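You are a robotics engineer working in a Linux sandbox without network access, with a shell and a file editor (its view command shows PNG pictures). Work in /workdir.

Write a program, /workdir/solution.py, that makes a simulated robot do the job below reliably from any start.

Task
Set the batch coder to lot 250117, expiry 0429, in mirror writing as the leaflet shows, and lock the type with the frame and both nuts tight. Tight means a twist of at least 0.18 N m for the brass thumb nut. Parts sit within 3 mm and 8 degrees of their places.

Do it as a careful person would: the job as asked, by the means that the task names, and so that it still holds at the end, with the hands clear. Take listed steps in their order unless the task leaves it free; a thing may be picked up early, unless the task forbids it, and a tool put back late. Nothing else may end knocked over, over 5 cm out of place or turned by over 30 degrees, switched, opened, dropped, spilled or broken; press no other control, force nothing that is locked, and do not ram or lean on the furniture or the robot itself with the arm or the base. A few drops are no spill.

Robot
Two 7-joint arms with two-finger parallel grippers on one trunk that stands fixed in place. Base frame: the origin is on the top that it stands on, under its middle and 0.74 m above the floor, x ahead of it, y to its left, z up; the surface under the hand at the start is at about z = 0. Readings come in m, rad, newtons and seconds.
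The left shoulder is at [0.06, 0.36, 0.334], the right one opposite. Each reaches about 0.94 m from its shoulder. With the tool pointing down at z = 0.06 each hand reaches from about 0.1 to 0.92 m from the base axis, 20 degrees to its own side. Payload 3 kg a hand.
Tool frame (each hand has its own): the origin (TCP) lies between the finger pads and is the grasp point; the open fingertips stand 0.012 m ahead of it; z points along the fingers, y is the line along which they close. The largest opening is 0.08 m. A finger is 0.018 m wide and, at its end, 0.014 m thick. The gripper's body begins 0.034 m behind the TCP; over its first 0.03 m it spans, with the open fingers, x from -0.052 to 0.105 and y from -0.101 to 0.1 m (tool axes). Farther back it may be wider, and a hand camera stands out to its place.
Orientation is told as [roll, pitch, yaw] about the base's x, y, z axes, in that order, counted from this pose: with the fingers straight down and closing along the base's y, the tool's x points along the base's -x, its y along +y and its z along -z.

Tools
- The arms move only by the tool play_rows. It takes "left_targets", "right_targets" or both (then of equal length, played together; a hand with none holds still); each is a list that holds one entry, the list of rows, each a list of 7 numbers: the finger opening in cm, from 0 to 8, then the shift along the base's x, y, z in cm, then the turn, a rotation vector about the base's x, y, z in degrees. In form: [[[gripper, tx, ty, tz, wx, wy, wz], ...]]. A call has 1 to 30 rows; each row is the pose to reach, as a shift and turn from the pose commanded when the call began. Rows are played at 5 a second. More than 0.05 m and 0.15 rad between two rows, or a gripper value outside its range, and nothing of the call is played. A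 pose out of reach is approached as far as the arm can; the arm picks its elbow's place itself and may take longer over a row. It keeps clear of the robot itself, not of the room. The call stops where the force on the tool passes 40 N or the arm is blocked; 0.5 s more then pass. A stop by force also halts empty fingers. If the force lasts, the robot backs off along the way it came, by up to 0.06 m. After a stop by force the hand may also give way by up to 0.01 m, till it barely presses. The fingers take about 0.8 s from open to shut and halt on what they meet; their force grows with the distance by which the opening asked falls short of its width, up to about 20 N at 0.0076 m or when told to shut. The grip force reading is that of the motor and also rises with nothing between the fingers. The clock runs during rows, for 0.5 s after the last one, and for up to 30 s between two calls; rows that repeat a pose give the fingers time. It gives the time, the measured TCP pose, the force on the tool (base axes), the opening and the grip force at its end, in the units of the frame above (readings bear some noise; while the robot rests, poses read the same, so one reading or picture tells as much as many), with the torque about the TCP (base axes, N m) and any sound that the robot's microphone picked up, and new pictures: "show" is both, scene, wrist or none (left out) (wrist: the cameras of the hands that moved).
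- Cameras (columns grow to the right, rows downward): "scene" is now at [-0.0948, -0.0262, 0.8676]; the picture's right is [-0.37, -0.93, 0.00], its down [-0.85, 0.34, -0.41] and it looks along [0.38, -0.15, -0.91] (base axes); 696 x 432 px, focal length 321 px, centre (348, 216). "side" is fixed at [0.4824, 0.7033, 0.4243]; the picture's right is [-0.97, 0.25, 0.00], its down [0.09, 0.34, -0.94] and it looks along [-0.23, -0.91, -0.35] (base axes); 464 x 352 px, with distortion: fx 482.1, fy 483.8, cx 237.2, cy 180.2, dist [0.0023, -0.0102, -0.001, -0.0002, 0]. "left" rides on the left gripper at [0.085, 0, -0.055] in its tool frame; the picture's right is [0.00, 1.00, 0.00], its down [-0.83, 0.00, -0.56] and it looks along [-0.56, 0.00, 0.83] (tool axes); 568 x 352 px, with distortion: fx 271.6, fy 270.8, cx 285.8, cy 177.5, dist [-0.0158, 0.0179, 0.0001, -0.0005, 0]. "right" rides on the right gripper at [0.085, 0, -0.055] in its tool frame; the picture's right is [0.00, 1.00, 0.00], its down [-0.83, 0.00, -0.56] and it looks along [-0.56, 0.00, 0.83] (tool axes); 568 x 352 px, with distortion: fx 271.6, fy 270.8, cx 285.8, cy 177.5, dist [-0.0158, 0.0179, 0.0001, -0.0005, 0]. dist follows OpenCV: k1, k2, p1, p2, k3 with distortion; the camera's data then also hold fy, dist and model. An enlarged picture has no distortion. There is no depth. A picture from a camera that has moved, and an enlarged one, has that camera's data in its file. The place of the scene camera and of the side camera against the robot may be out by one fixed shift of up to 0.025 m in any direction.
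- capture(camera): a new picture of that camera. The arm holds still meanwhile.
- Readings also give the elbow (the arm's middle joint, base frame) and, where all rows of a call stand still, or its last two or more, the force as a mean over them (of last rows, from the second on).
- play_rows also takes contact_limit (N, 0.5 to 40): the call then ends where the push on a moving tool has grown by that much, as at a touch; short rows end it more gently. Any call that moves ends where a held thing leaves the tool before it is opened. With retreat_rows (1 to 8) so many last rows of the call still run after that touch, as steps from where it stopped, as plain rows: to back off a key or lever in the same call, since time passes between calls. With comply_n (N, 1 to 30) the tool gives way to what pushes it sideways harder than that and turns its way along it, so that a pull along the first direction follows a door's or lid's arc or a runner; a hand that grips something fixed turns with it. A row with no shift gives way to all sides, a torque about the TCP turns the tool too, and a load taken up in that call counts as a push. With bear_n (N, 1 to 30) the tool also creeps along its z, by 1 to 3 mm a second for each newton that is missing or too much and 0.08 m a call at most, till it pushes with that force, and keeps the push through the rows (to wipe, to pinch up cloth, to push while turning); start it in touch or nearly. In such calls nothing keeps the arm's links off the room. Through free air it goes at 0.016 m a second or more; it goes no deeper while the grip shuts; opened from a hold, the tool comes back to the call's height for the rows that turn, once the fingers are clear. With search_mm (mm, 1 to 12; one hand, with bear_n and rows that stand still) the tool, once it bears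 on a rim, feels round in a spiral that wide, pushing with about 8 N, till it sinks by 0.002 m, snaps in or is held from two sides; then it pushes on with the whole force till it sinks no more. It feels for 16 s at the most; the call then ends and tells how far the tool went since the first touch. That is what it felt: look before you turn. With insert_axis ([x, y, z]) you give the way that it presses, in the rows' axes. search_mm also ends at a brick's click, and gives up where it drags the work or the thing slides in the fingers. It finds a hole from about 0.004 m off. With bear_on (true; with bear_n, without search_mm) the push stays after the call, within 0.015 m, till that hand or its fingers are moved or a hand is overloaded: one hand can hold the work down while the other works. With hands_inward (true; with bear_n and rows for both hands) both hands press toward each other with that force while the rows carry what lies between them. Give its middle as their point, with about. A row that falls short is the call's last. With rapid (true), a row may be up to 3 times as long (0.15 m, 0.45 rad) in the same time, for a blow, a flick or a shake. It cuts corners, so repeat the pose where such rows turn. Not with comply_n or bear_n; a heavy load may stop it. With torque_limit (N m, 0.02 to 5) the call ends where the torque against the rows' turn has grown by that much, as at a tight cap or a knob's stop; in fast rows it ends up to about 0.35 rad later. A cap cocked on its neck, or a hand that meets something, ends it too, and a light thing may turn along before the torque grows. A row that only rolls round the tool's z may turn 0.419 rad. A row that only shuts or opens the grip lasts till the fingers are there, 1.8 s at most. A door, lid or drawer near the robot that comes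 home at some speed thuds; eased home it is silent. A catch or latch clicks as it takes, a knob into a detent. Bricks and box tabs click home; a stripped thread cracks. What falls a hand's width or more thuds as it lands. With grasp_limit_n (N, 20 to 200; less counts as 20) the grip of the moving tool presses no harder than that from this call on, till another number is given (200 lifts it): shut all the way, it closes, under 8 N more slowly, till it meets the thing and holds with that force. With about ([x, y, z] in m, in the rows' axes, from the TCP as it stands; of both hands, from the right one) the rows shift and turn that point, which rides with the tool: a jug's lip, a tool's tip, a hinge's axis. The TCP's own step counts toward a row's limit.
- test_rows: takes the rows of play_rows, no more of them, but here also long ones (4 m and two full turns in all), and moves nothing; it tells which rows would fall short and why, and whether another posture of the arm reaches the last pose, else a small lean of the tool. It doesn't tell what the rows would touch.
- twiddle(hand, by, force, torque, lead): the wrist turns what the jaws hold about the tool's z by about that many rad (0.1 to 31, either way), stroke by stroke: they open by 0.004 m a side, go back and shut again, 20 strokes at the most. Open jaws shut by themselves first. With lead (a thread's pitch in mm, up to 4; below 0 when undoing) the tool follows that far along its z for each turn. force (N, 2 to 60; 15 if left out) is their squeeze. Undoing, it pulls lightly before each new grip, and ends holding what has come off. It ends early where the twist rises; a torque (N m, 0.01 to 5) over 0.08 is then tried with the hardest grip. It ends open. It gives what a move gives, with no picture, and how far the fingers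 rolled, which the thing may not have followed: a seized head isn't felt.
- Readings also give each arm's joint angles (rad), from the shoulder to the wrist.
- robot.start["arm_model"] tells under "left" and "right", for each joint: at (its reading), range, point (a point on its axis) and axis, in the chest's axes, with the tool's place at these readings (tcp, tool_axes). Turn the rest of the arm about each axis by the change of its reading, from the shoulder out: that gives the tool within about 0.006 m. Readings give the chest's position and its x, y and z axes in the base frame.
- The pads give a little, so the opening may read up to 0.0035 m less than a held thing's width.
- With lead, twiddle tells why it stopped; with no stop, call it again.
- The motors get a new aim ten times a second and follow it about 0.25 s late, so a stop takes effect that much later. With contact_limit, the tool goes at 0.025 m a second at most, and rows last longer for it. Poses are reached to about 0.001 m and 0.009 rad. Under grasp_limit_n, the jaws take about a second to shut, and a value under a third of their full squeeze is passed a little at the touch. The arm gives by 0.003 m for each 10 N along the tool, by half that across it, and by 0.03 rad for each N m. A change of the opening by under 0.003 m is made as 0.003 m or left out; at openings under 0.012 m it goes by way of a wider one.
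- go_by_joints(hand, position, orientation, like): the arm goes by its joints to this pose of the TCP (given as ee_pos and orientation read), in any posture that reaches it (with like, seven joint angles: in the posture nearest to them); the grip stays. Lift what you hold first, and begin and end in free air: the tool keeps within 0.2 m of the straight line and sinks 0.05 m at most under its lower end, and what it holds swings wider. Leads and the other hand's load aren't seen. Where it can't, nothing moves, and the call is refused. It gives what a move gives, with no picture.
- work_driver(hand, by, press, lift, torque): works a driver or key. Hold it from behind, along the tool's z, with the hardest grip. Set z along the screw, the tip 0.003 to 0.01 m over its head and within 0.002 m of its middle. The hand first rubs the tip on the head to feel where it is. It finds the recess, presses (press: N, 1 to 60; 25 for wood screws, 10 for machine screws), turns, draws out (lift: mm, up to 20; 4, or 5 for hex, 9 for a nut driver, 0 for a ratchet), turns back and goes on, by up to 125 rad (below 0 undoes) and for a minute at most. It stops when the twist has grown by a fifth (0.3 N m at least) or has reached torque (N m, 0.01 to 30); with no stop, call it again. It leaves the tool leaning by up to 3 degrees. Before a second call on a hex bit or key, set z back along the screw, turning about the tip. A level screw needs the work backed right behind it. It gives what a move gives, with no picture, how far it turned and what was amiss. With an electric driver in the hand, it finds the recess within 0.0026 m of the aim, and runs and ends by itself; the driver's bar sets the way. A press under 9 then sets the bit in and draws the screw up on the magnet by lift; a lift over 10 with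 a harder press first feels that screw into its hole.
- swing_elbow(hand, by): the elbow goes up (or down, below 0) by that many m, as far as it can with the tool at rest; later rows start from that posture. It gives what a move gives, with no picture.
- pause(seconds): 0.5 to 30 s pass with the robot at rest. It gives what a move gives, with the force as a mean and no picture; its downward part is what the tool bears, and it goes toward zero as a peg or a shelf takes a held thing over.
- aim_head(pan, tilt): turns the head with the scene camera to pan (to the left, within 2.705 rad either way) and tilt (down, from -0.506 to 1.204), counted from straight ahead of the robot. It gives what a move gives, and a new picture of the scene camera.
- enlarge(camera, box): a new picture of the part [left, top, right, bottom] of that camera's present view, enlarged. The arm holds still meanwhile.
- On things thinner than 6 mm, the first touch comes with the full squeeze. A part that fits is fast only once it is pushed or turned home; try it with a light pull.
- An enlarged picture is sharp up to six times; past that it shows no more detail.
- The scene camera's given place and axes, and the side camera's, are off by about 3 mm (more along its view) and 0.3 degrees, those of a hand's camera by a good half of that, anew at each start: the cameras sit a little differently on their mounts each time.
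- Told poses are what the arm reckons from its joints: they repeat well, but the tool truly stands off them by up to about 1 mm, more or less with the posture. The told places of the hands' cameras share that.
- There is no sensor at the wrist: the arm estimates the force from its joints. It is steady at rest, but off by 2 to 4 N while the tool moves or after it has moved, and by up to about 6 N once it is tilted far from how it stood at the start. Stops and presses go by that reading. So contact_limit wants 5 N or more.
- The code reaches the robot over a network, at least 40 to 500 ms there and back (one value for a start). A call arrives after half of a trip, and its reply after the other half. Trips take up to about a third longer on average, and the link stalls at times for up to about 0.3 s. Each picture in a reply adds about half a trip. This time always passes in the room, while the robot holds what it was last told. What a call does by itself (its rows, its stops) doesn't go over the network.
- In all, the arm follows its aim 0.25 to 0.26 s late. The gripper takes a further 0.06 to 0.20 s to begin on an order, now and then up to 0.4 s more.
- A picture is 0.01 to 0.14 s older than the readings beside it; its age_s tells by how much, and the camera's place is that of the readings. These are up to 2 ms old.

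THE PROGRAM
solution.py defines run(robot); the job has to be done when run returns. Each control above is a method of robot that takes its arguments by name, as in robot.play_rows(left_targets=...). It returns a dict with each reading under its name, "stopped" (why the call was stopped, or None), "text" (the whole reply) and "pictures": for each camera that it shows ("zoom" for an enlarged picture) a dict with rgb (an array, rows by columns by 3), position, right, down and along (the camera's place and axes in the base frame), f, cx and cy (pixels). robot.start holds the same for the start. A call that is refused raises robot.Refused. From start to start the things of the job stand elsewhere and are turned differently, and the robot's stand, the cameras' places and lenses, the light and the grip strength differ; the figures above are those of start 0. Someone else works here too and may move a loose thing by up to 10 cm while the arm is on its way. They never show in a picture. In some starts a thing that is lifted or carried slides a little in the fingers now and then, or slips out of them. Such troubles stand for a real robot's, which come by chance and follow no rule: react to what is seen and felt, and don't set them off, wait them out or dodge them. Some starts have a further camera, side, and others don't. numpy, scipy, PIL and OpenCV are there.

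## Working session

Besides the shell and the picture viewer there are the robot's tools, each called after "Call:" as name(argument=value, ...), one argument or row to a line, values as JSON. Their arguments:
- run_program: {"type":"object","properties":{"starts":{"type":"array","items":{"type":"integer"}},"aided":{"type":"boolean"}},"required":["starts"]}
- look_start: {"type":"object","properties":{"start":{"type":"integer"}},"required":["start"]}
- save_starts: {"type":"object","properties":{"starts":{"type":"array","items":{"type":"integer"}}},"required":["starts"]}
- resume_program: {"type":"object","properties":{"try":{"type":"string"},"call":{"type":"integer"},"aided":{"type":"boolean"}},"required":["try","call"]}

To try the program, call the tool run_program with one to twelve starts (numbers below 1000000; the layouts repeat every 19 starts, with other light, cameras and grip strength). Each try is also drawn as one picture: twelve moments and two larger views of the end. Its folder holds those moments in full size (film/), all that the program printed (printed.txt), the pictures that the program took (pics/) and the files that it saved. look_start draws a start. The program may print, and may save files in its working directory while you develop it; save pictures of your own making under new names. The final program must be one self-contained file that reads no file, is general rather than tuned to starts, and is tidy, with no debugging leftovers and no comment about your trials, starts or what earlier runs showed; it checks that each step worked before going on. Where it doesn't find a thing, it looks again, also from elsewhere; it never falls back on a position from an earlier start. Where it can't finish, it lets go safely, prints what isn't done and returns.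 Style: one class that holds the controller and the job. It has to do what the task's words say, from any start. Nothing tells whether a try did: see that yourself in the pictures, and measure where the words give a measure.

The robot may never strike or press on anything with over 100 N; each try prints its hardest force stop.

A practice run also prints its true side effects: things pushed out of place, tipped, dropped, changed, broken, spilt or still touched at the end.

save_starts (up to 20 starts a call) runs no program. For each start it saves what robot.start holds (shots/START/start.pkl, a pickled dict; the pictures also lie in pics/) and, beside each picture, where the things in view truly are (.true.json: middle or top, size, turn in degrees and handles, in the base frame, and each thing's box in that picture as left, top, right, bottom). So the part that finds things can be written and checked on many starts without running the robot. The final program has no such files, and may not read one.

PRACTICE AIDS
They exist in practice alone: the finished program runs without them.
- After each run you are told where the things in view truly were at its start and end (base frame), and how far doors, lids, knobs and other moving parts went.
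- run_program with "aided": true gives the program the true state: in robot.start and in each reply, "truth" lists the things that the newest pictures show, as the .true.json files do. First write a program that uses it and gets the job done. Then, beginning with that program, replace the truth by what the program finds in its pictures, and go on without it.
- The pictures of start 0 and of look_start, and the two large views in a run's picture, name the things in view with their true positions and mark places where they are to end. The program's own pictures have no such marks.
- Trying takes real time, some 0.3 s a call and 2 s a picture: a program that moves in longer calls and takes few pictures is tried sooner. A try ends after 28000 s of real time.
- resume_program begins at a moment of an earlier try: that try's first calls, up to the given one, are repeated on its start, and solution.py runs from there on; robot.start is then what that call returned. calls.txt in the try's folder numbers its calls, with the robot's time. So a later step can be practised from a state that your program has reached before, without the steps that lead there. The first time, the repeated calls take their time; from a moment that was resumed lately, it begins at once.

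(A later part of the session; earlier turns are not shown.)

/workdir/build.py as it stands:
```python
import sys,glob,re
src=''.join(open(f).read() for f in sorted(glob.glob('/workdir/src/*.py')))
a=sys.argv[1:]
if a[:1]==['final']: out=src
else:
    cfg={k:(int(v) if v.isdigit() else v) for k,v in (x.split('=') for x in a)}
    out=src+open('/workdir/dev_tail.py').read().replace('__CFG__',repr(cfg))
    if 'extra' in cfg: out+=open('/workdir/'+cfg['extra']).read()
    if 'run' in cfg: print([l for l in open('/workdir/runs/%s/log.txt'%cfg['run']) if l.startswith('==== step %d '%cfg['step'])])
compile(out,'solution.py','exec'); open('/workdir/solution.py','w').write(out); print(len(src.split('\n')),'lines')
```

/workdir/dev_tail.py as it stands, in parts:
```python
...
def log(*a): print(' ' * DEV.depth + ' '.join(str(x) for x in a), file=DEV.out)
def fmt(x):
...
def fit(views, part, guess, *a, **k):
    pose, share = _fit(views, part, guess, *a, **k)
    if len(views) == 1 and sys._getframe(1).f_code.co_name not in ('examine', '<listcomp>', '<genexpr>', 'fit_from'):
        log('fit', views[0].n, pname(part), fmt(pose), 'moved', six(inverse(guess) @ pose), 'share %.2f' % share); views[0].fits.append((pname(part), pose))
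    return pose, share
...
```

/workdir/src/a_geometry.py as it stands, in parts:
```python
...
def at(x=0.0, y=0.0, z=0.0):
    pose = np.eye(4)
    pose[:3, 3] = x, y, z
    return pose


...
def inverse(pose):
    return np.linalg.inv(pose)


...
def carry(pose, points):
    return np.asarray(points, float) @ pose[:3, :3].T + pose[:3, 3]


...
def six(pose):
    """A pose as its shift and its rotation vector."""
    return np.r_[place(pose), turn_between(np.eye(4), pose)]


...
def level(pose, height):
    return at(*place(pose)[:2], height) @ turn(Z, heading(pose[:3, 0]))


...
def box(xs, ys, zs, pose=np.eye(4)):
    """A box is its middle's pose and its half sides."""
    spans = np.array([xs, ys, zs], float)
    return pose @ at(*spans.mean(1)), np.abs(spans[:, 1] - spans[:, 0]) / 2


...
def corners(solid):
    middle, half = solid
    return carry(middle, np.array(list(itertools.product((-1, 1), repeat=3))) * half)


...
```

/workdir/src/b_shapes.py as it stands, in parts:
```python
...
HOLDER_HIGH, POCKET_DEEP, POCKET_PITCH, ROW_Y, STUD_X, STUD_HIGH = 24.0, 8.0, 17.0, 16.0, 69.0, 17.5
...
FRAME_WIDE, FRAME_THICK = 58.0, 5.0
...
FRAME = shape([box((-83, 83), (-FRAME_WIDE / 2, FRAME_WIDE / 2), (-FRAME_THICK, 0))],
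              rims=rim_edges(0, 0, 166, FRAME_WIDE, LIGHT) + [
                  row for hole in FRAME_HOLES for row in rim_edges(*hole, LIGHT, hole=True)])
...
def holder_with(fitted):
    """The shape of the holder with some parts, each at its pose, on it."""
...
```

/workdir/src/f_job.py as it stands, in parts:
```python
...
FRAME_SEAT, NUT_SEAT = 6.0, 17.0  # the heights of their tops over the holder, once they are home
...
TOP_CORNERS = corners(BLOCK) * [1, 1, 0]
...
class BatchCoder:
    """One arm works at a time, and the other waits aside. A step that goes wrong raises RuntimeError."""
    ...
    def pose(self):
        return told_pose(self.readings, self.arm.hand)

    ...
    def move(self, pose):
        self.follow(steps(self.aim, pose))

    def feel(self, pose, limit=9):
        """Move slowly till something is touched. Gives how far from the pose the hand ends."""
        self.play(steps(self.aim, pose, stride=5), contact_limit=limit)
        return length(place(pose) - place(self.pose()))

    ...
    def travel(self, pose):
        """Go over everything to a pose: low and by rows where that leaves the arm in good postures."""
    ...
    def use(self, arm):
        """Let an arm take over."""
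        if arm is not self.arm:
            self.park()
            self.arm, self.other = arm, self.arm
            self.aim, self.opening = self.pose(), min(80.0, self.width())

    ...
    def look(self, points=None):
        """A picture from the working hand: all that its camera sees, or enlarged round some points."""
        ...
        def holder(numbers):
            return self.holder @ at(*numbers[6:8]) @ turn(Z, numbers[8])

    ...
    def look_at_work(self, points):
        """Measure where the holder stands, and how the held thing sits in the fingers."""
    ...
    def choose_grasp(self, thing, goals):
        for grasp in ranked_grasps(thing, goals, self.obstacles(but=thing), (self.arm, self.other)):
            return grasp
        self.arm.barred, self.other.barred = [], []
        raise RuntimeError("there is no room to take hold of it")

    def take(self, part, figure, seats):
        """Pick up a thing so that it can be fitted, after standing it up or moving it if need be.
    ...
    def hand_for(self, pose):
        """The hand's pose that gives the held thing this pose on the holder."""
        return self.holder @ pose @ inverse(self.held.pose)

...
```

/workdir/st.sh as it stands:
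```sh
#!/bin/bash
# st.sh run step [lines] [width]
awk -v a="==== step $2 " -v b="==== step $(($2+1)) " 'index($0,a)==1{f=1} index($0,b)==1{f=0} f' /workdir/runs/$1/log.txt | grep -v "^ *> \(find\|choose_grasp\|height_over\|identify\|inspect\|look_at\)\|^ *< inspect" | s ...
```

View /workdir/v/m.png

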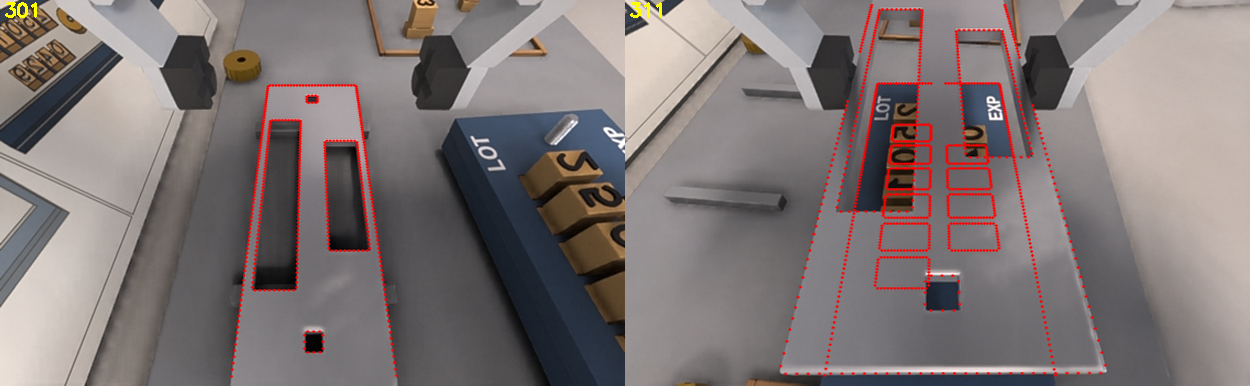

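```bash
cd /workdir && cat > x1.py <<'E'
def exp(self):
    seat=at(z=FRAME_SEAT); on_studs = STUD_HIGH + FRAME_THICK - FRAME_SEAT
    g=self.choose_grasp(self.frame,[self.holder@seat]); self.use(g.arm); self.opening=70.
    def holder_look(blockers=()):
        v=self.look(); pose,share=fit([v],holder_with(self.fitted),self.holder,[2,2,0.5,0.2,0.2,0.7],(3,2,1.2,0.7,0.5),blockers); return level(pose,pose[2,3])
    for z in (60,30):
        self.travel(at(z=z)@g.goal@inverse(g.held)); H=holder_look()
    self.take(FRAME,None,[seat])
    s=np.sign(self.holder[0,1])
    for y in (90,70):
        self.travel(self.hand_for(at(y=y*s,z=45)@seat)); self.look_at_work(TOP_CORNERS)
    log('pre',fmt(H),'side',fmt(self.holder),six(inverse(H)@self.holder))
    self.holder=H
    self.travel(self.hand_for(at(z=on_studs+5)@seat)); self.look()
    self.move(self.hand_for(at(z=on_studs+2)@seat)); v=self.look(carry(self.holder,corners(box((-80,-55) if self.aim[:3,0]@self.holder[:3,0]<0 else (55,80),(-12,12),(18,24)))))
    for x,y in [(0,0),(.6,0),(-.6,0),(0,.6),(0,-.6),(1.2,0),(-1.2,0),(0,1.2),(0,-1.2),(1.8,0),(-1.8,0),(0,1.8),(0,-1.8)]:
        self.move(self.hand_for(at(x,y,on_studs+3)@seat))
        self.feel(self.hand_for(at(x,y,on_studs-7)@seat),6); log('GRID',x,y,'%.1f'%_ho(self,seat),self.readings[self.arm.hand+'_ft_force'],six(inverse(self.holder@seat)@self.pose()@self.held.pose))
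        self.move(at(z=on_studs+3-_ho(self,seat))@self.aim)
    self.travel(self.hand_for(at(y=80*s,z=45)@seat)); self.look_at_work(TOP_CORNERS)
def _ho(self,seat): return (inverse(self.holder @ seat) @ self.pose() @ self.held.pose)[2, 3]
BatchCoder.set_frame=exp
E
python3 build.py run=021_start12 step=12 last=12 extra=x1.py; ./st.sh 021_start14 5 1,24 180;  ./st.sh 021_start14 7 1,200 180 | grep -A42 "pick True"| head -44
```

```text
['==== step 12 the frame after call 298 cpu 18 13:01:08\n']
1490 lines
==== step 5 type 4, a 1 after call 135 cpu 12 12:54:40
< find <upright 1 [205.5 298.9 20.3] y27 z-116 l0 g8.01304 s1.66>
< choose_grasp <fit right H[205.5 298.9 36.8] y-175.2 p0.0 o37 c5.3>
 .137 163.8 l 15 [450.2 310. 510.1] [-0.1 0. -0.1] F [-0.6, -1.0, -1.7] Tz -0.12 w 20.2 0.1 q3 0.2 q7 1 
 .139 170.3 r 26 [254.6 302.5 129.7] [0.1 0.1 -175.1] F [-1.9, 2.2, -1.9] Tz 0.0 w 37.1 0.1 q3 0.6 q7 -94 
 < identify <upright 1 [206.1 297.1 19.7] y27 z-171 l0 g8.01304 s1.64>
< choose_grasp <fit right H[206. 297.1 36.2] y-174.9 p0.0 o37 c4.7>
> pick <upright 1 [206.1 297.1 19.7] y27 z-171 l0 g8.01304 s1.64> <fit right H[206. 297.1 36.2] y-174.9 p0.0 o37 c4.7>
 .143 172.6 r 4 [205.5 297.2 71.7] [0.1 0.2 -175.2] F [0.6, 1.3, 2.0] Tz -0.08 w 37.1 0.1 q3 0.8 q7 -82 
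 .145 174.8 r 8 contac=9 [206. 297.5 36.1] [0.1 0.2 -175.2] F [0.2, 0.1, 0.4] Tz 0.09 w 37.1 0.0 q3 0.7 q7 -81 
 .146 176.0 r 1 grasp_=50 [206. 297.5 36.1] [0.1 0.2 -174.7] F [-0.4, 0.9, 0.4] Tz 0.12 w 19.4 32.7 q3 0.7 q7 -81 
 .147 176.8 r 1 [206.3 296.6 71.2] [0.1 0. -174.7] F [-0.6, 1.3, -0.5] Tz -0.14 w 19.4 32.9 q3 0.8 q7 -83 
< pick True
.148 179.3 r 7 [206.5 297. 350.4] [0. -0.1 -174.6] F [-1.4, 0.0, -0.9] Tz 0.04 w 19.4 33.2 q3 1.3 q7 -83 
.149 182.6 r HOP hand=right [336. -11.4 349.9] [0. -0.2 89.7] F [-0.8, 0.7, 0.4] Tz -0.05 w 19.4 32.5 q3 0.0 q7 -39 
.151 184.5 r 6 [335.9 -11.5 98.1] [0. -0.3 89.8] F [0.9, 0.8, 0.2] Tz 0.0 w 19.4 32.3 q3 0.0 q7 -38 
 held 152 TYPE P[336.6 -19.2 67.9] y-90.2 l0.3 moved [6.74 1.48 -1.06 0.02 -0. -0.03] share 0.48
 fit 152 HOLDER P[320.2 -21. 32. ] y-89.9 l0.0 moved [1.2 0.15 -0.2 0.01 -0.04 0.28] share 1.00
.153 185.7 r 1 [334.6 -6.2 78.7] [0. -0.2 89.8] F [-0.7, 0.8, 1.5] Tz 0.07 w 19.4 33.3 q3 0.0 q7 -37 
.154 186.9 r 3 contac=9 [335.1 -5.6 67.1] [0.1 0. 90.3] F [-0.8, 0.3, 1.5] Tz 0.07 w 19.4 32.7 q3 0.0 q7 -37 
 held 155 TYPE P[337.3 -17.8 34.5] y-89.6 l10.9 moved [4.53 1.39 -2.51 -0.09 -10.97 0.06] share 0.25
 ! RuntimeError('it does not show in the fingers as it should')
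> recover
 .156 188.0 r 1 [334.4 -5.9 91.7] [0.1 0. 90.3] F [-1.1, 0.3, 0.6] Tz -0.08 w 19.4 33.1 q3 0.1 q7 -37 
< pick True
.250 305.5 l 24 [336.2 21.2 98.7] [0.1 -0.1 -90.1] F [-0.8, -0.1, -1.0] Tz -0.13 w 16.2 32.9 q3 0.1 q7 -37 
 held 251 TYPE P[337.2 25.6 69.8] y-90.2 l0.1 moved [-3.41 1.01 0.54 0.03 -0. -0.18] share 0.91
 fit 251 HOLDER P[320. -19.5 31.8] y-90.2 l0.1 moved [-1.52 -0.28 -0.51 0.04 -0.06 -0.54] share 0.98
.252 306.4 l 1 [335.6 18.7 77.5] [0.1 -0.1 -90.1] F [-0.8, -1.3, -0.5] Tz -0.13 w 16.2 33.2 q3 0.1 q7 -35 
.253 307.6 l 3 contac=9 [335.4 19.6 65.3] [0.1 -0.1 -90.1] F [-0.2, -1.6, -2.2] Tz -0.1 w 16.2 33.3 q3 0.1 q7 -35 
 held 254 TYPE P[336.4 24.1 36.5] y-90.8 l0.2 moved [-0.22 -0.03 0.01 0.11 0. -0.55] share 0.98
 fit 254 HOLDER P[320.1 -19.6 31.9] y-90.2 l0.1 moved [0.06 0.08 0.1 0.03 0.06 -0.05] share 0.99
.255 308.5 l 1 [335.7 18.6 62.4] [0.1 -0.1 -89.6] F [-1.6, 1.4, 1.8] Tz -0.09 w 16.2 32.7 q3 0.1 q7 -34 
.256 325.5 l 3 bear_n=8 search=3 [333.5 18.5 61.8] [-0.1 -0.2 -88.3] F [0.3, -0.1, 7.1] Tz -0.11 w 16.2 32.4 q3 0.1 q7 -32 
< height_over 9.44
< height_over 9.44
.257 326.3 l 1 [332.7 19.8 64. ] [-0.2 -0.1 -89.2] F [-0.8, -1.4, -0.9] Tz -0.05 w 16.2 32.7 q3 0.1 q7 -33 
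 held 258 TYPE P[333.4 24.2 35.3] y-90.3 l0.1 moved [-0.16 -0.04 0.16 0.1 0. -0.42] share 0.97
 fit 258 HOLDER P[319.9 -19.7 31.9] y-90.2 l0.0 moved [0.13 -0.22 -0.04 -0.03 0.01 -0.02] share 0.99
.259 327.2 l 1 [335.1 18.5 62.3] [-0.4 0.2 -89.7] F [-1.6, -0.8, 3.5] Tz -0.01 w 16.2 32.9 q3 0.1 q7 -34 
.260 343.9 l 3 bear_n=8 search=3 [333.4 18.2 61.9] [0. 0. -88.7] F [0.4, 0.1, 7.1] Tz -0.21 w 16.2 32.9 q3 0.1 q7 -32 
< height_over 9.75
< height_over 9.75
.261 344.7 l 1 [332.3 19.7 63.2] [-0.2 0.5 -89.6] F [1.3, -0.8, -0.2] Tz -0.13 w 16.2 33.1 q3 0.1 q7 -32 
 held 262 TYPE P[333.3 24.7 34.8] y-90.8 l0.4 moved [0.03 -0.04 -0.03 0.04 -0. -0.1 ] share 0.97
 fit 262 HOLDER P[320. -19.3 32. ] y-90.2 l0.0 moved [-0.36 0.06 0.17 -0.03 0.01 0.07] share 0.97
.263 345.6 l 1 [334.7 19.6 62.1] [-0.7 0.1 -89.7] F [0.1, -1.1, 3.7] Tz -0.14 w 16.2 33.3 q3 0.2 q7 -34 
.264 362.4 l 3 bear_n=8 search=3 [332.8 19.8 62. ] [-0.5 -0.1 -88.8] F [2.0, 0.1, 6.6] Tz 0.02 w 16.2 33.0 q3 0.2 q7 -32 
< height_over 9.64
< height_over 9.64
.265 363.1 l 1 [332.4 20.7 63.2] [-0.4 -0.1 -89.7] F [0.7, -0.5, -0.6] Tz -0.02 w 16.2 33.3 q3 0.2 q7 -33 
 held 266 TYPE P[332.6 25.4 34.9] y-90.8 l0.3 moved [-0. -0.02 0.04 -0.02 0. 0.13] share 0.97
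 fit 266 HOLDER P[319.5 -19.5 32.2] y-90.1 l0.0 moved [0.14 -0.41 0.13 -0.03 0.03 0.1 ] share 0.90
.267 364.0 l 1 [335.1 18.6 62.3] [-0.1 0. -90. ] F [0.5, -0.1, 4.3] Tz -0.06 w 16.2 33.1 q3 0.2 q7 -32 
.268 380.8 l 3 bear_n=8 search=3 [333.4 21. 61.5] [-0.2 -0.2 -90.1] F [0.1, -1.1, 5.6] Tz -0.13 w 16.2 33.3 q3 0.2 q7 -32 
< height_over 9.04
< height_over 9.04
.269 381.6 l 1 [333. 22.2 63.6] [-0.2 0.1 -90. ] F [-0.5, -1.1, -1.7] Tz -0.11 w 16.2 33.2 q3 0.2 q7 -32 
 held 270 TYPE P[333.7 26.9 35. ] y-91.0 l0.1 moved [0.02 -0.01 -0.03 -0. 0. 0.12] share 0.98
 fit 270 HOLDER P[319.6 -19.4 32. ] y-90.1 l0.0 moved [-0.06 0.03 -0.19 -0. 0.03 0. ] share 1.00
> recover
 .271 382.4 l 1 [333. 22.2 90.5] [-0.2 0. -90. ] F [-0.5, 0.1, -0.3] Tz -0.12 w 16.2 32.9 q3 0.2 q7 -35 
 > put_down
 .273 384.3 l 6 [454.5 112.1 55.6] [0.1 0.1 -89.7] F [-0.1, 0.9, -1.5] Tz -0.09 w 16.2 33.2 q3 0.1 q7 -52 
 .274 386.1 l 5 contac=7 [453.5 111.5 36.2] [0. 0.2 -89.7] F [-0.4, 0.3, 0.8] Tz -0.1 w 16.2 32.9 q3 0.1 q7 -51 row 5 (left hand): the force on the tool changed by as much as was a
 > release 28.20 45
 .275 387.1 l 1 grasp_=50 [453.5 111.5 36.1] [0. 0.2 -89.7] F [-0.2, 0.4, 0.5] Tz -0.11 w 28.1 0.1 q3 0.1 q7 -51 
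--
```

Call:
resume_program(
  try="021_start12",
  call=298,
  aided=true,
)

```text
start 12: the program ran to its end; ended at 494 s after 69 calls; force stops 0; side effects: coder frame is still touched; picture: runs/022_start12/film.png
truly, at the start (base frame, m): blue type holder middle [0.308, 0.028, 0.029], turned -85.0 degrees; figure zero type middle [0.433, 0.276, 0.021], turned 128.0 degrees; figure zero type middle [0.421, -0.13, 0.021], turned 147.0 degrees; figure one type middle [0.448, 0.195, 0.021], turned 54.0 degrees; figure one type middle [0.241, 0.155, 0.021], turned 5.0 degrees; figure two type middle [0.202, 0.192, 0.021], turned 32.0 degrees; figure two type middle [0.205, -0.14, 0.021], turned 85.0 degrees; figure four type middle [0.45, -0.24, 0.021], turned 94.0 degrees; figure five type middle [0.487, -0.272, 0.021], turned 154.0 degrees; figure seven type middle [0.224, -0.228, 0.021], turned -28.0 degrees; figure nine type middle [0.268, -0.328, 0.021], turned -107.0 degrees; locking frame middle [0.435, -0.02, 0.019], turned -90.0 degrees; brass thumb nut middle [0.4, 0.133, 0.014], turned -76.0 degrees; brass thumb nut middle [0.486, -0.135, 0.014], turned 155.0 degrees; coder leaflet middle [0.62, -0.011, 0.133], turned -91.0 degrees; figure three type middle [0.345, -0.189, 0.021], turned -88.0 degrees
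truly, at the end (base frame, m): blue type holder middle [0.308, 0.028, 0.029], turned -85.0 degrees; figure zero type middle [0.324, 0.02, 0.038], turned 95.0 degrees; figure zero type middle [0.294, 0.001, 0.037], turned -85.0 degrees; figure one type middle [0.323, 0.037, 0.038], turned -85.0 degrees; figure one type middle [0.322, 0.054, 0.038], turned -85.0 degrees; figure two type middle [0.328, -0.013, 0.037], turned -85.0 degrees; figure two type middle [0.291, 0.034, 0.038], turned -85.0 degrees; figure four type middle [0.293, 0.017, 0.038], turned -85.0 degrees; figure five type middle [0.326, 0.003, 0.037], turned -85.0 degrees; figure seven type middle [0.32, 0.071, 0.038], turned -85.0 degrees; figure nine type middle [0.29, 0.051, 0.038], turned -85.0 degrees; locking frame middle [0.387, 0.034, 0.082], turned -85.0 degrees; brass thumb nut middle [0.4, 0.133, 0.014], turned -76.0 degrees; brass thumb nut middle [0.486, -0.135, 0.014], turned 155.0 degrees; coder work board middle [0.35, -0.02, 0.008], turned -90.0 degrees; coder leaflet middle [0.62, -0.011, 0.133], turned -91.0 degrees
The coder is set and locked.
```

```bash
cd /workdir && ls runs | tail -5 && cat runs/022_start12/log.txt | cut -c1-260 | tail -60; cat x1.py
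```

```text
019_start14
020_start14
021_start12
021_start14
022_start12
 fit 320 HOLDER P[307.3  28.6  31.8] y-84.7 l0.0 moved [ 0.    0.22 -0.01  0.   -0.02 -0.24] share 1.00
pre P[307.7  28.4  31.9] y-84.9 l0.0 side P[307.3  28.6  31.8] y-84.7 l0.0 [-0.23 -0.45 -0.11  0.    0.    0.13]
.322 446.4 l 4  [307.1  29.   65.7] [ -0.3  -0.3 -84.7] F [-0.8, -1.2, -1.2] Tz -0.03 w 57.3 45.6 q3 0.4 q7 -19   
.324 447.8 l 1  [307.2  28.9  63.3] [ -0.3  -0.3 -84.7] F [-0.5, -1.1, -0.8] Tz -0.03 w 57.3 45.3 q3 0.4 q7 -19   
.326 449.2 l 1  [307.2  29.   63.8] [ -0.3  -0.3 -84.7] F [-0.8, -0.8, -1.1] Tz -0.11 w 57.3 44.8 q3 0.4 q7 -19   
.327 450.5 l 2 contac=6 [307.7  28.   60.6] [ -0.3  -0.2 -84.7] F [-0.6, -1.7, -0.4] Tz -0.13 w 57.3 44.9 q3 0.3 q7 -18   row 2 (left hand): the force on the tool changed by as much as was asked; the commanded pose now li 
GRID 0 0 16.2 [-0.6, -1.7, -0.4] [ 0.69  0.46 16.18 -0.15  0.02  0.13]
.328 451.5 l 1  [307.5  28.8  63.4] [ -0.3  -0.3 -84.7] F [-0.3, -1.0, -1.7] Tz -0.16 w 57.3 44.7 q3 0.4 q7 -19   
.329 452.5 l 1  [306.4  27.9  64.5] [  0.2  -0.1 -85.2] F [-0.1, -0.2, -1.6] Tz -0.13 w 57.3 45.0 q3 0.3 q7 -18   
.330 453.9 l 3 contac=6 [307.   27.4  60.4] [  0.2  -0.2 -85.2] F [-0.1, 0.5, -0.2] Tz -0.04 w 57.3 44.4 q3 0.3 q7 -17   row 3 (left hand): the force on the tool changed by as much as was asked; the commanded pose now li 
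GRID 0.6 0 16.0 [-0.1, 0.5, -0.2] [ 1.24 -0.24 15.99  0.31 -0.03 -0.38]
.331 454.9 l 1  [307.   27.9  63.7] [  0.1  -0.1 -85.2] F [-0.4, -0.6, -1.5] Tz -0.13 w 57.3 45.4 q3 0.3 q7 -18   
.332 455.9 l 1  [307.3  29.9  64.2] [ -0.3  -0.3 -84.7] F [-0.5, 0.0, -0.9] Tz -0.21 w 57.3 44.6 q3 0.4 q7 -19   
.333 457.3 l 3 contac=6 [307.3  29.3  60.1] [ -0.3  -0.2 -84.7] F [0.0, -0.2, 0.1] Tz -0.08 w 57.3 44.7 q3 0.3 q7 -18   row 3 (left hand): the force on the tool changed by as much as was asked; the commanded pose now li 
GRID -0.6 0 15.7 [0.0, -0.2, 0.1] [-0.64  0.18 15.68 -0.15 -0.03  0.13]
.334 458.3 l 1  [307.1  29.8  64.2] [ -0.3  -0.2 -84.7] F [0.1, 0.8, -1.1] Tz -0.15 w 57.3 44.5 q3 0.4 q7 -19   
.335 459.3 l 1  [307.6  28.8  63.7] [ -0.3  -0.3 -84.7] F [0.1, 0.9, -0.9] Tz -0.12 w 57.3 44.9 q3 0.4 q7 -19   
.336 460.6 l 2 contac=6 [307.5  29.1  59.7] [ -0.3  -0.3 -84.7] F [0.1, 0.2, -0.7] Tz -0.04 w 57.3 44.6 q3 0.3 q7 -18   row 2 (left hand): the force on the tool changed by as much as was asked; the commanded pose now li 
GRID 0 0.6 15.3 [0.1, 0.2, -0.7] [-0.4   0.36 15.28 -0.15 -0.15  0.13]
.337 461.6 l 1  [307.5  29.4  63.9] [ -0.3  -0.2 -84.7] F [-0.6, 0.3, -1.1] Tz -0.1 w 57.3 44.9 q3 0.4 q7 -19   
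.338 462.6 l 1  [306.3  28.6  64. ] [  0.2  -0.1 -84.8] F [-0.2, -0.2, -1.3] Tz -0.22 w 57.3 45.2 q3 0.3 q7 -17   
.339 464.0 l 3 contac=6 [307.9  28.3  59.8] [  0.1  -0.1 -84.7] F [0.3, -0.7, -0.3] Tz 0.04 w 57.3 45.0 q3 0.3 q7 -17   row 3 (left hand): the force on the tool changed by as much as was asked; the commanded pose now li 
GRID 0 -0.6 15.4 [0.3, -0.7, -0.3] [ 0.4   0.74 15.39  0.25  0.08  0.13]
.340 465.0 l 1  [306.8  28.7  64.2] [  0.1  -0.1 -84.7] F [-0.1, -1.0, -1.4] Tz -0.17 w 57.3 45.3 q3 0.4 q7 -17   
.341 466.0 l 1  [306.8  27.5  64.7] [ -0.2  -0.2 -85.1] F [0.2, -0.3, -1.7] Tz -0.05 w 57.3 45.1 q3 0.4 q7 -19   
.342 467.4 l 3 contac=6 [306.6  26.9  60.6] [ -0.1  -0.3 -85.1] F [0.6, -0.5, 1.0] Tz -0.08 w 57.3 45.0 q3 0.3 q7 -17   row 3 (left hand): the force on the tool changed by as much as was asked; the commanded pose now li 
GRID 1.2 0 16.2 [0.6, -0.5, 1.0] [ 1.7  -0.71 16.19  0.02 -0.09 -0.33]
.343 468.4 l 1  [306.9  27.8  63.5] [ -0.2  -0.2 -85. ] F [0.0, -0.9, -0.4] Tz -0.16 w 57.3 44.7 q3 0.4 q7 -18   
.344 469.4 l 1  [307.3  29.9  64. ] [ -0.2  -0.2 -84.5] F [-0.5, -0.4, 0.1] Tz -0.08 w 57.3 44.5 q3 0.4 q7 -18   
.345 470.8 l 3 contac=6 [306.5  29.8  60.5] [ -0.2  -0.3 -84.6] F [-1.8, -0.9, 1.9] Tz -0.12 w 57.3 45.1 q3 0.3 q7 -17   row 3 (left hand): the force on the tool changed by as much as was asked; the commanded pose now li 
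GRID -1.2 0 16.1 [-1.8, -0.9, 1.9] [-1.2  -0.56 16.09 -0.09 -0.09  0.19]
.346 471.8 l 1  [307.3  30.5  63.6] [ -0.2  -0.1 -84.5] F [-1.6, -1.4, 0.4] Tz -0.07 w 57.3 45.1 q3 0.4 q7 -18   
.347 472.7 l 1  [309.   28.7  64.5] [ -0.2  -0.2 -85.1] F [-1.5, -1.5, 0.2] Tz -0.03 w 57.3 45.0 q3 0.4 q7 -19   
.348 474.2 l 3 contac=6 [308.6  28.8  60.5] [ -0.1  -0.3 -85.1] F [-1.6, -1.3, 0.6] Tz -0.06 w 57.3 44.8 q3 0.3 q7 -18   row 3 (left hand): the force on the tool changed by as much as was asked; the commanded pose now li 
GRID 0 1.2 16.1 [-1.6, -1.3, 0.6] [-0.01  1.45 16.09  0.02 -0.09 -0.33]
.349 475.2 l 1  [308.8  28.6  63.5] [ -0.2  -0.1 -85. ] F [-0.5, -1.9, -0.2] Tz -0.16 w 57.3 45.1 q3 0.4 q7 -18   
.350 476.2 l 1  [306.3  28.6  64.3] [ -0.2  -0.2 -84.5] F [-0.3, -1.6, -0.1] Tz -0.22 w 57.3 45.1 q3 0.4 q7 -18   
.351 477.6 l 3 contac=6 [305.8  28.3  60.6] [ -0.1  -0.3 -84.6] F [-0.6, -1.4, -0.1] Tz -0.09 w 57.3 44.8 q3 0.3 q7 -17   row 3 (left hand): the force on the tool changed by as much as was asked; the commanded pose now li 
GRID 0 -1.2 16.2 [-0.6, -1.4, -0.1] [ 0.23 -1.38 16.19  0.02 -0.09  0.19]
.352 478.6 l 1  [305.7  28.9  63.8] [ -0.2  -0.1 -84.5] F [-0.3, -1.3, -1.5] Tz 0.0 w 57.3 45.3 q3 0.4 q7 -18   
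.353 479.5 l 1  [307.9  27.6  63.9] [ -0.1  -0.2 -84.6] F [-0.6, -1.4, -1.2] Tz -0.08 w 57.3 44.7 q3 0.4 q7 -18   
.354 480.9 l 2 contac=6 [307.6  26.7  60. ] [ -0.2  -0.1 -84.6] F [-1.4, -0.9, 0.9] Tz -0.06 w 57.3 45.1 q3 0.3 q7 -17   row 2 (left hand): the force on the tool changed by as much as was asked; the commanded pose now li 
GRID 1.8 0 15.6 [-1.4, -0.9, 0.9] [ 1.97  0.25 15.58 -0.09  0.08  0.19]
.355 481.9 l 1  [307.7  27.4  63.4] [ -0.2  -0.1 -84.5] F [-0.7, -1.3, -0.4] Tz -0.15 w 57.3 45.1 q3 0.4 q7 -18   
.356 482.8 l 1  [307.1  31.1  63.5] [ -0.2  -0.2 -85. ] F [-0.1, -1.2, -0.4] Tz -0.14 w 57.3 44.6 q3 0.4 q7 -18   
.357 484.2 l 2 contac=6 [306.8  29.5  59.6] [  0.1  -0.2 -85.2] F [1.5, -2.8, -1.6] Tz 0.04 w 57.3 44.9 q3 0.3 q7 -17   row 2 (left hand): the force on the tool changed by as much as was asked; the commanded pose now li 
GRID -1.8 0 15.2 [1.5, -2.8, -1.6] [-0.87 -0.26 15.19  0.25 -0.03 -0.38]
.358 485.2 l 1  [306.6  30.9  63.8] [  0.1  -0.1 -85.1] F [1.5, -1.0, -2.5] Tz -0.09 w 57.3 44.9 q3 0.4 q7 -18   
.359 486.2 l 1  [309.2  29.6  63.6] [  0.   -0.1 -84.6] F [1.3, -1.0, -2.4] Tz -0.1 w 57.3 45.2 q3 0.4 q7 -17   
.360 487.5 l 2 contac=6 [309.   29.6  60.3] [  0.   -0.1 -84.6] F [1.3, -1.4, -1.6] Tz -0.09 w 57.3 45.1 q3 0.3 q7 -17   row 2 (left hand): the force on the tool changed by as much as was asked; the commanded pose now li 
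GRID 0 1.8 15.9 [1.3, -1.4, -1.6] [-0.8   1.93 15.89  0.14  0.08  0.25]
.361 488.5 l 1  [309.4  29.7  64.1] [  0.   -0.1 -84.6] F [1.3, -0.9, -2.5] Tz -0.06 w 57.3 45.6 q3 0.4 q7 -18   
.362 489.4 l 1  [305.4  27.8  64.2] [ -0.4  -0.3 -85.1] F [1.0, -0.6, -2.9] Tz -0.07 w 57.3 45.0 q3 0.4 q7 -19   
.363 490.9 l 3 contac=6 [305.9  28.7  60.3] [ -0.4  -0.3 -85.1] F [0.1, -0.6, -0.7] Tz -0.06 w 57.3 45.0 q3 0.4 q7 -18   row 3 (left hand): the force on the tool changed by as much as was asked; the commanded pose now li 
GRID 0 -1.8 15.9 [0.1, -0.6, -0.7] [-0.15 -1.28 15.88 -0.26 -0.09 -0.33]
.364 491.9 l 1  [304.8  28.7  63.9] [ -0.4  -0.3 -85.1] F [-0.5, -1.1, -1.0] Tz -0.06 w 57.3 45.1 q3 0.4 q7 -19   
.366 493.8 l 4  [386.8  35.4  88.9] [  0.    0.2 -84.6] F [-1.0, -0.8, -1.6] Tz -0.03 w 57.3 45.0 q3 0.4 q7 -29   
> look_at_work arr
 held 367 FRAME P[386.4  35.2  83.3] y-84.6 l0.4 moved [-0.04 -0.04  0.59  0.07  0.12  0.07] share 0.67
 fit 367 HOLDER P[307.5  28.8  31.8] y-84.8 l0.0 moved [-0.37 -0.21 -0.02  0.    0.02  0.06] share 1.00
def exp(self):
    seat=at(z=FRAME_SEAT); on_studs = STUD_HIGH + FRAME_THICK - FRAME_SEAT
    g=self.choose_grasp(self.frame,[self.holder@seat]); self.use(g.arm); self.opening=70.
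    def holder_look(blockers=()):
        v=self.look(); pose,share=fit([v],holder_with(self.fitted),self.holder,[2,2,0.5,0.2,0.2,0.7],(3,2,1.2,0.7,0.5),blockers); return level(pose,pose[2,3])
    for z in (60,30):
        self.travel(at(z=z)@g.goal@inverse(g.held)); H=holder_look()
    self.take(FRAME,None,[seat])
    s=np.sign(self.holder[0,1])
    for y in (90,70):
        self.travel(self.hand_for(at(y=y*s,z=45)@seat)); self.look_at_work(TOP_CORNERS)
    log('pre',fmt(H),'side',fmt(self.holder),six(inverse(H)@self.holder))
    self.holder=H
    self.travel(self.hand_for(at(z=on_studs+5)@seat)); self.look()
    self.move(self.hand_for(at(z=on_studs+2)@seat)); v=self.look(carry(self.holder,corners(box((-80,-55) if self.aim[:3,0]@self.holder[:3,0]<0 else (55,80),(-12,12),(18,24)))))
    for x,y in [(0,0),(.6,0),(-.6,0),(0,.6),(0,-.6),(1.2,0),(-1.2,0),(0,1.2),(0,-1.2),(1.8,0),(-1.8,0),(0,1.8),(0,-1.8)]:
        self.move(self.hand_for(at(x,y,on_studs+3)@seat))
        self.feel(self.hand_for(at(x,y,on_studs-7)@seat),6); log('GRID',x,y,'%.1f'%_ho(self,seat),self.readings[self.arm.hand+'_ft_force'],six(inverse(self.holder@seat)@self.pose()@self.held.pose))
        self.move(at(z=on_studs+3-_ho(self,seat))@self.aim)
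    self.travel(self.hand_for(at(y=80*s,z=45)@seat)); self.look_at_work(TOP_CORNERS)
def _ho(self,seat): return (inverse(self.holder @ seat) @ self.pose() @ self.held.pose)[2, 3]
BatchCoder.set_frame=exp
```

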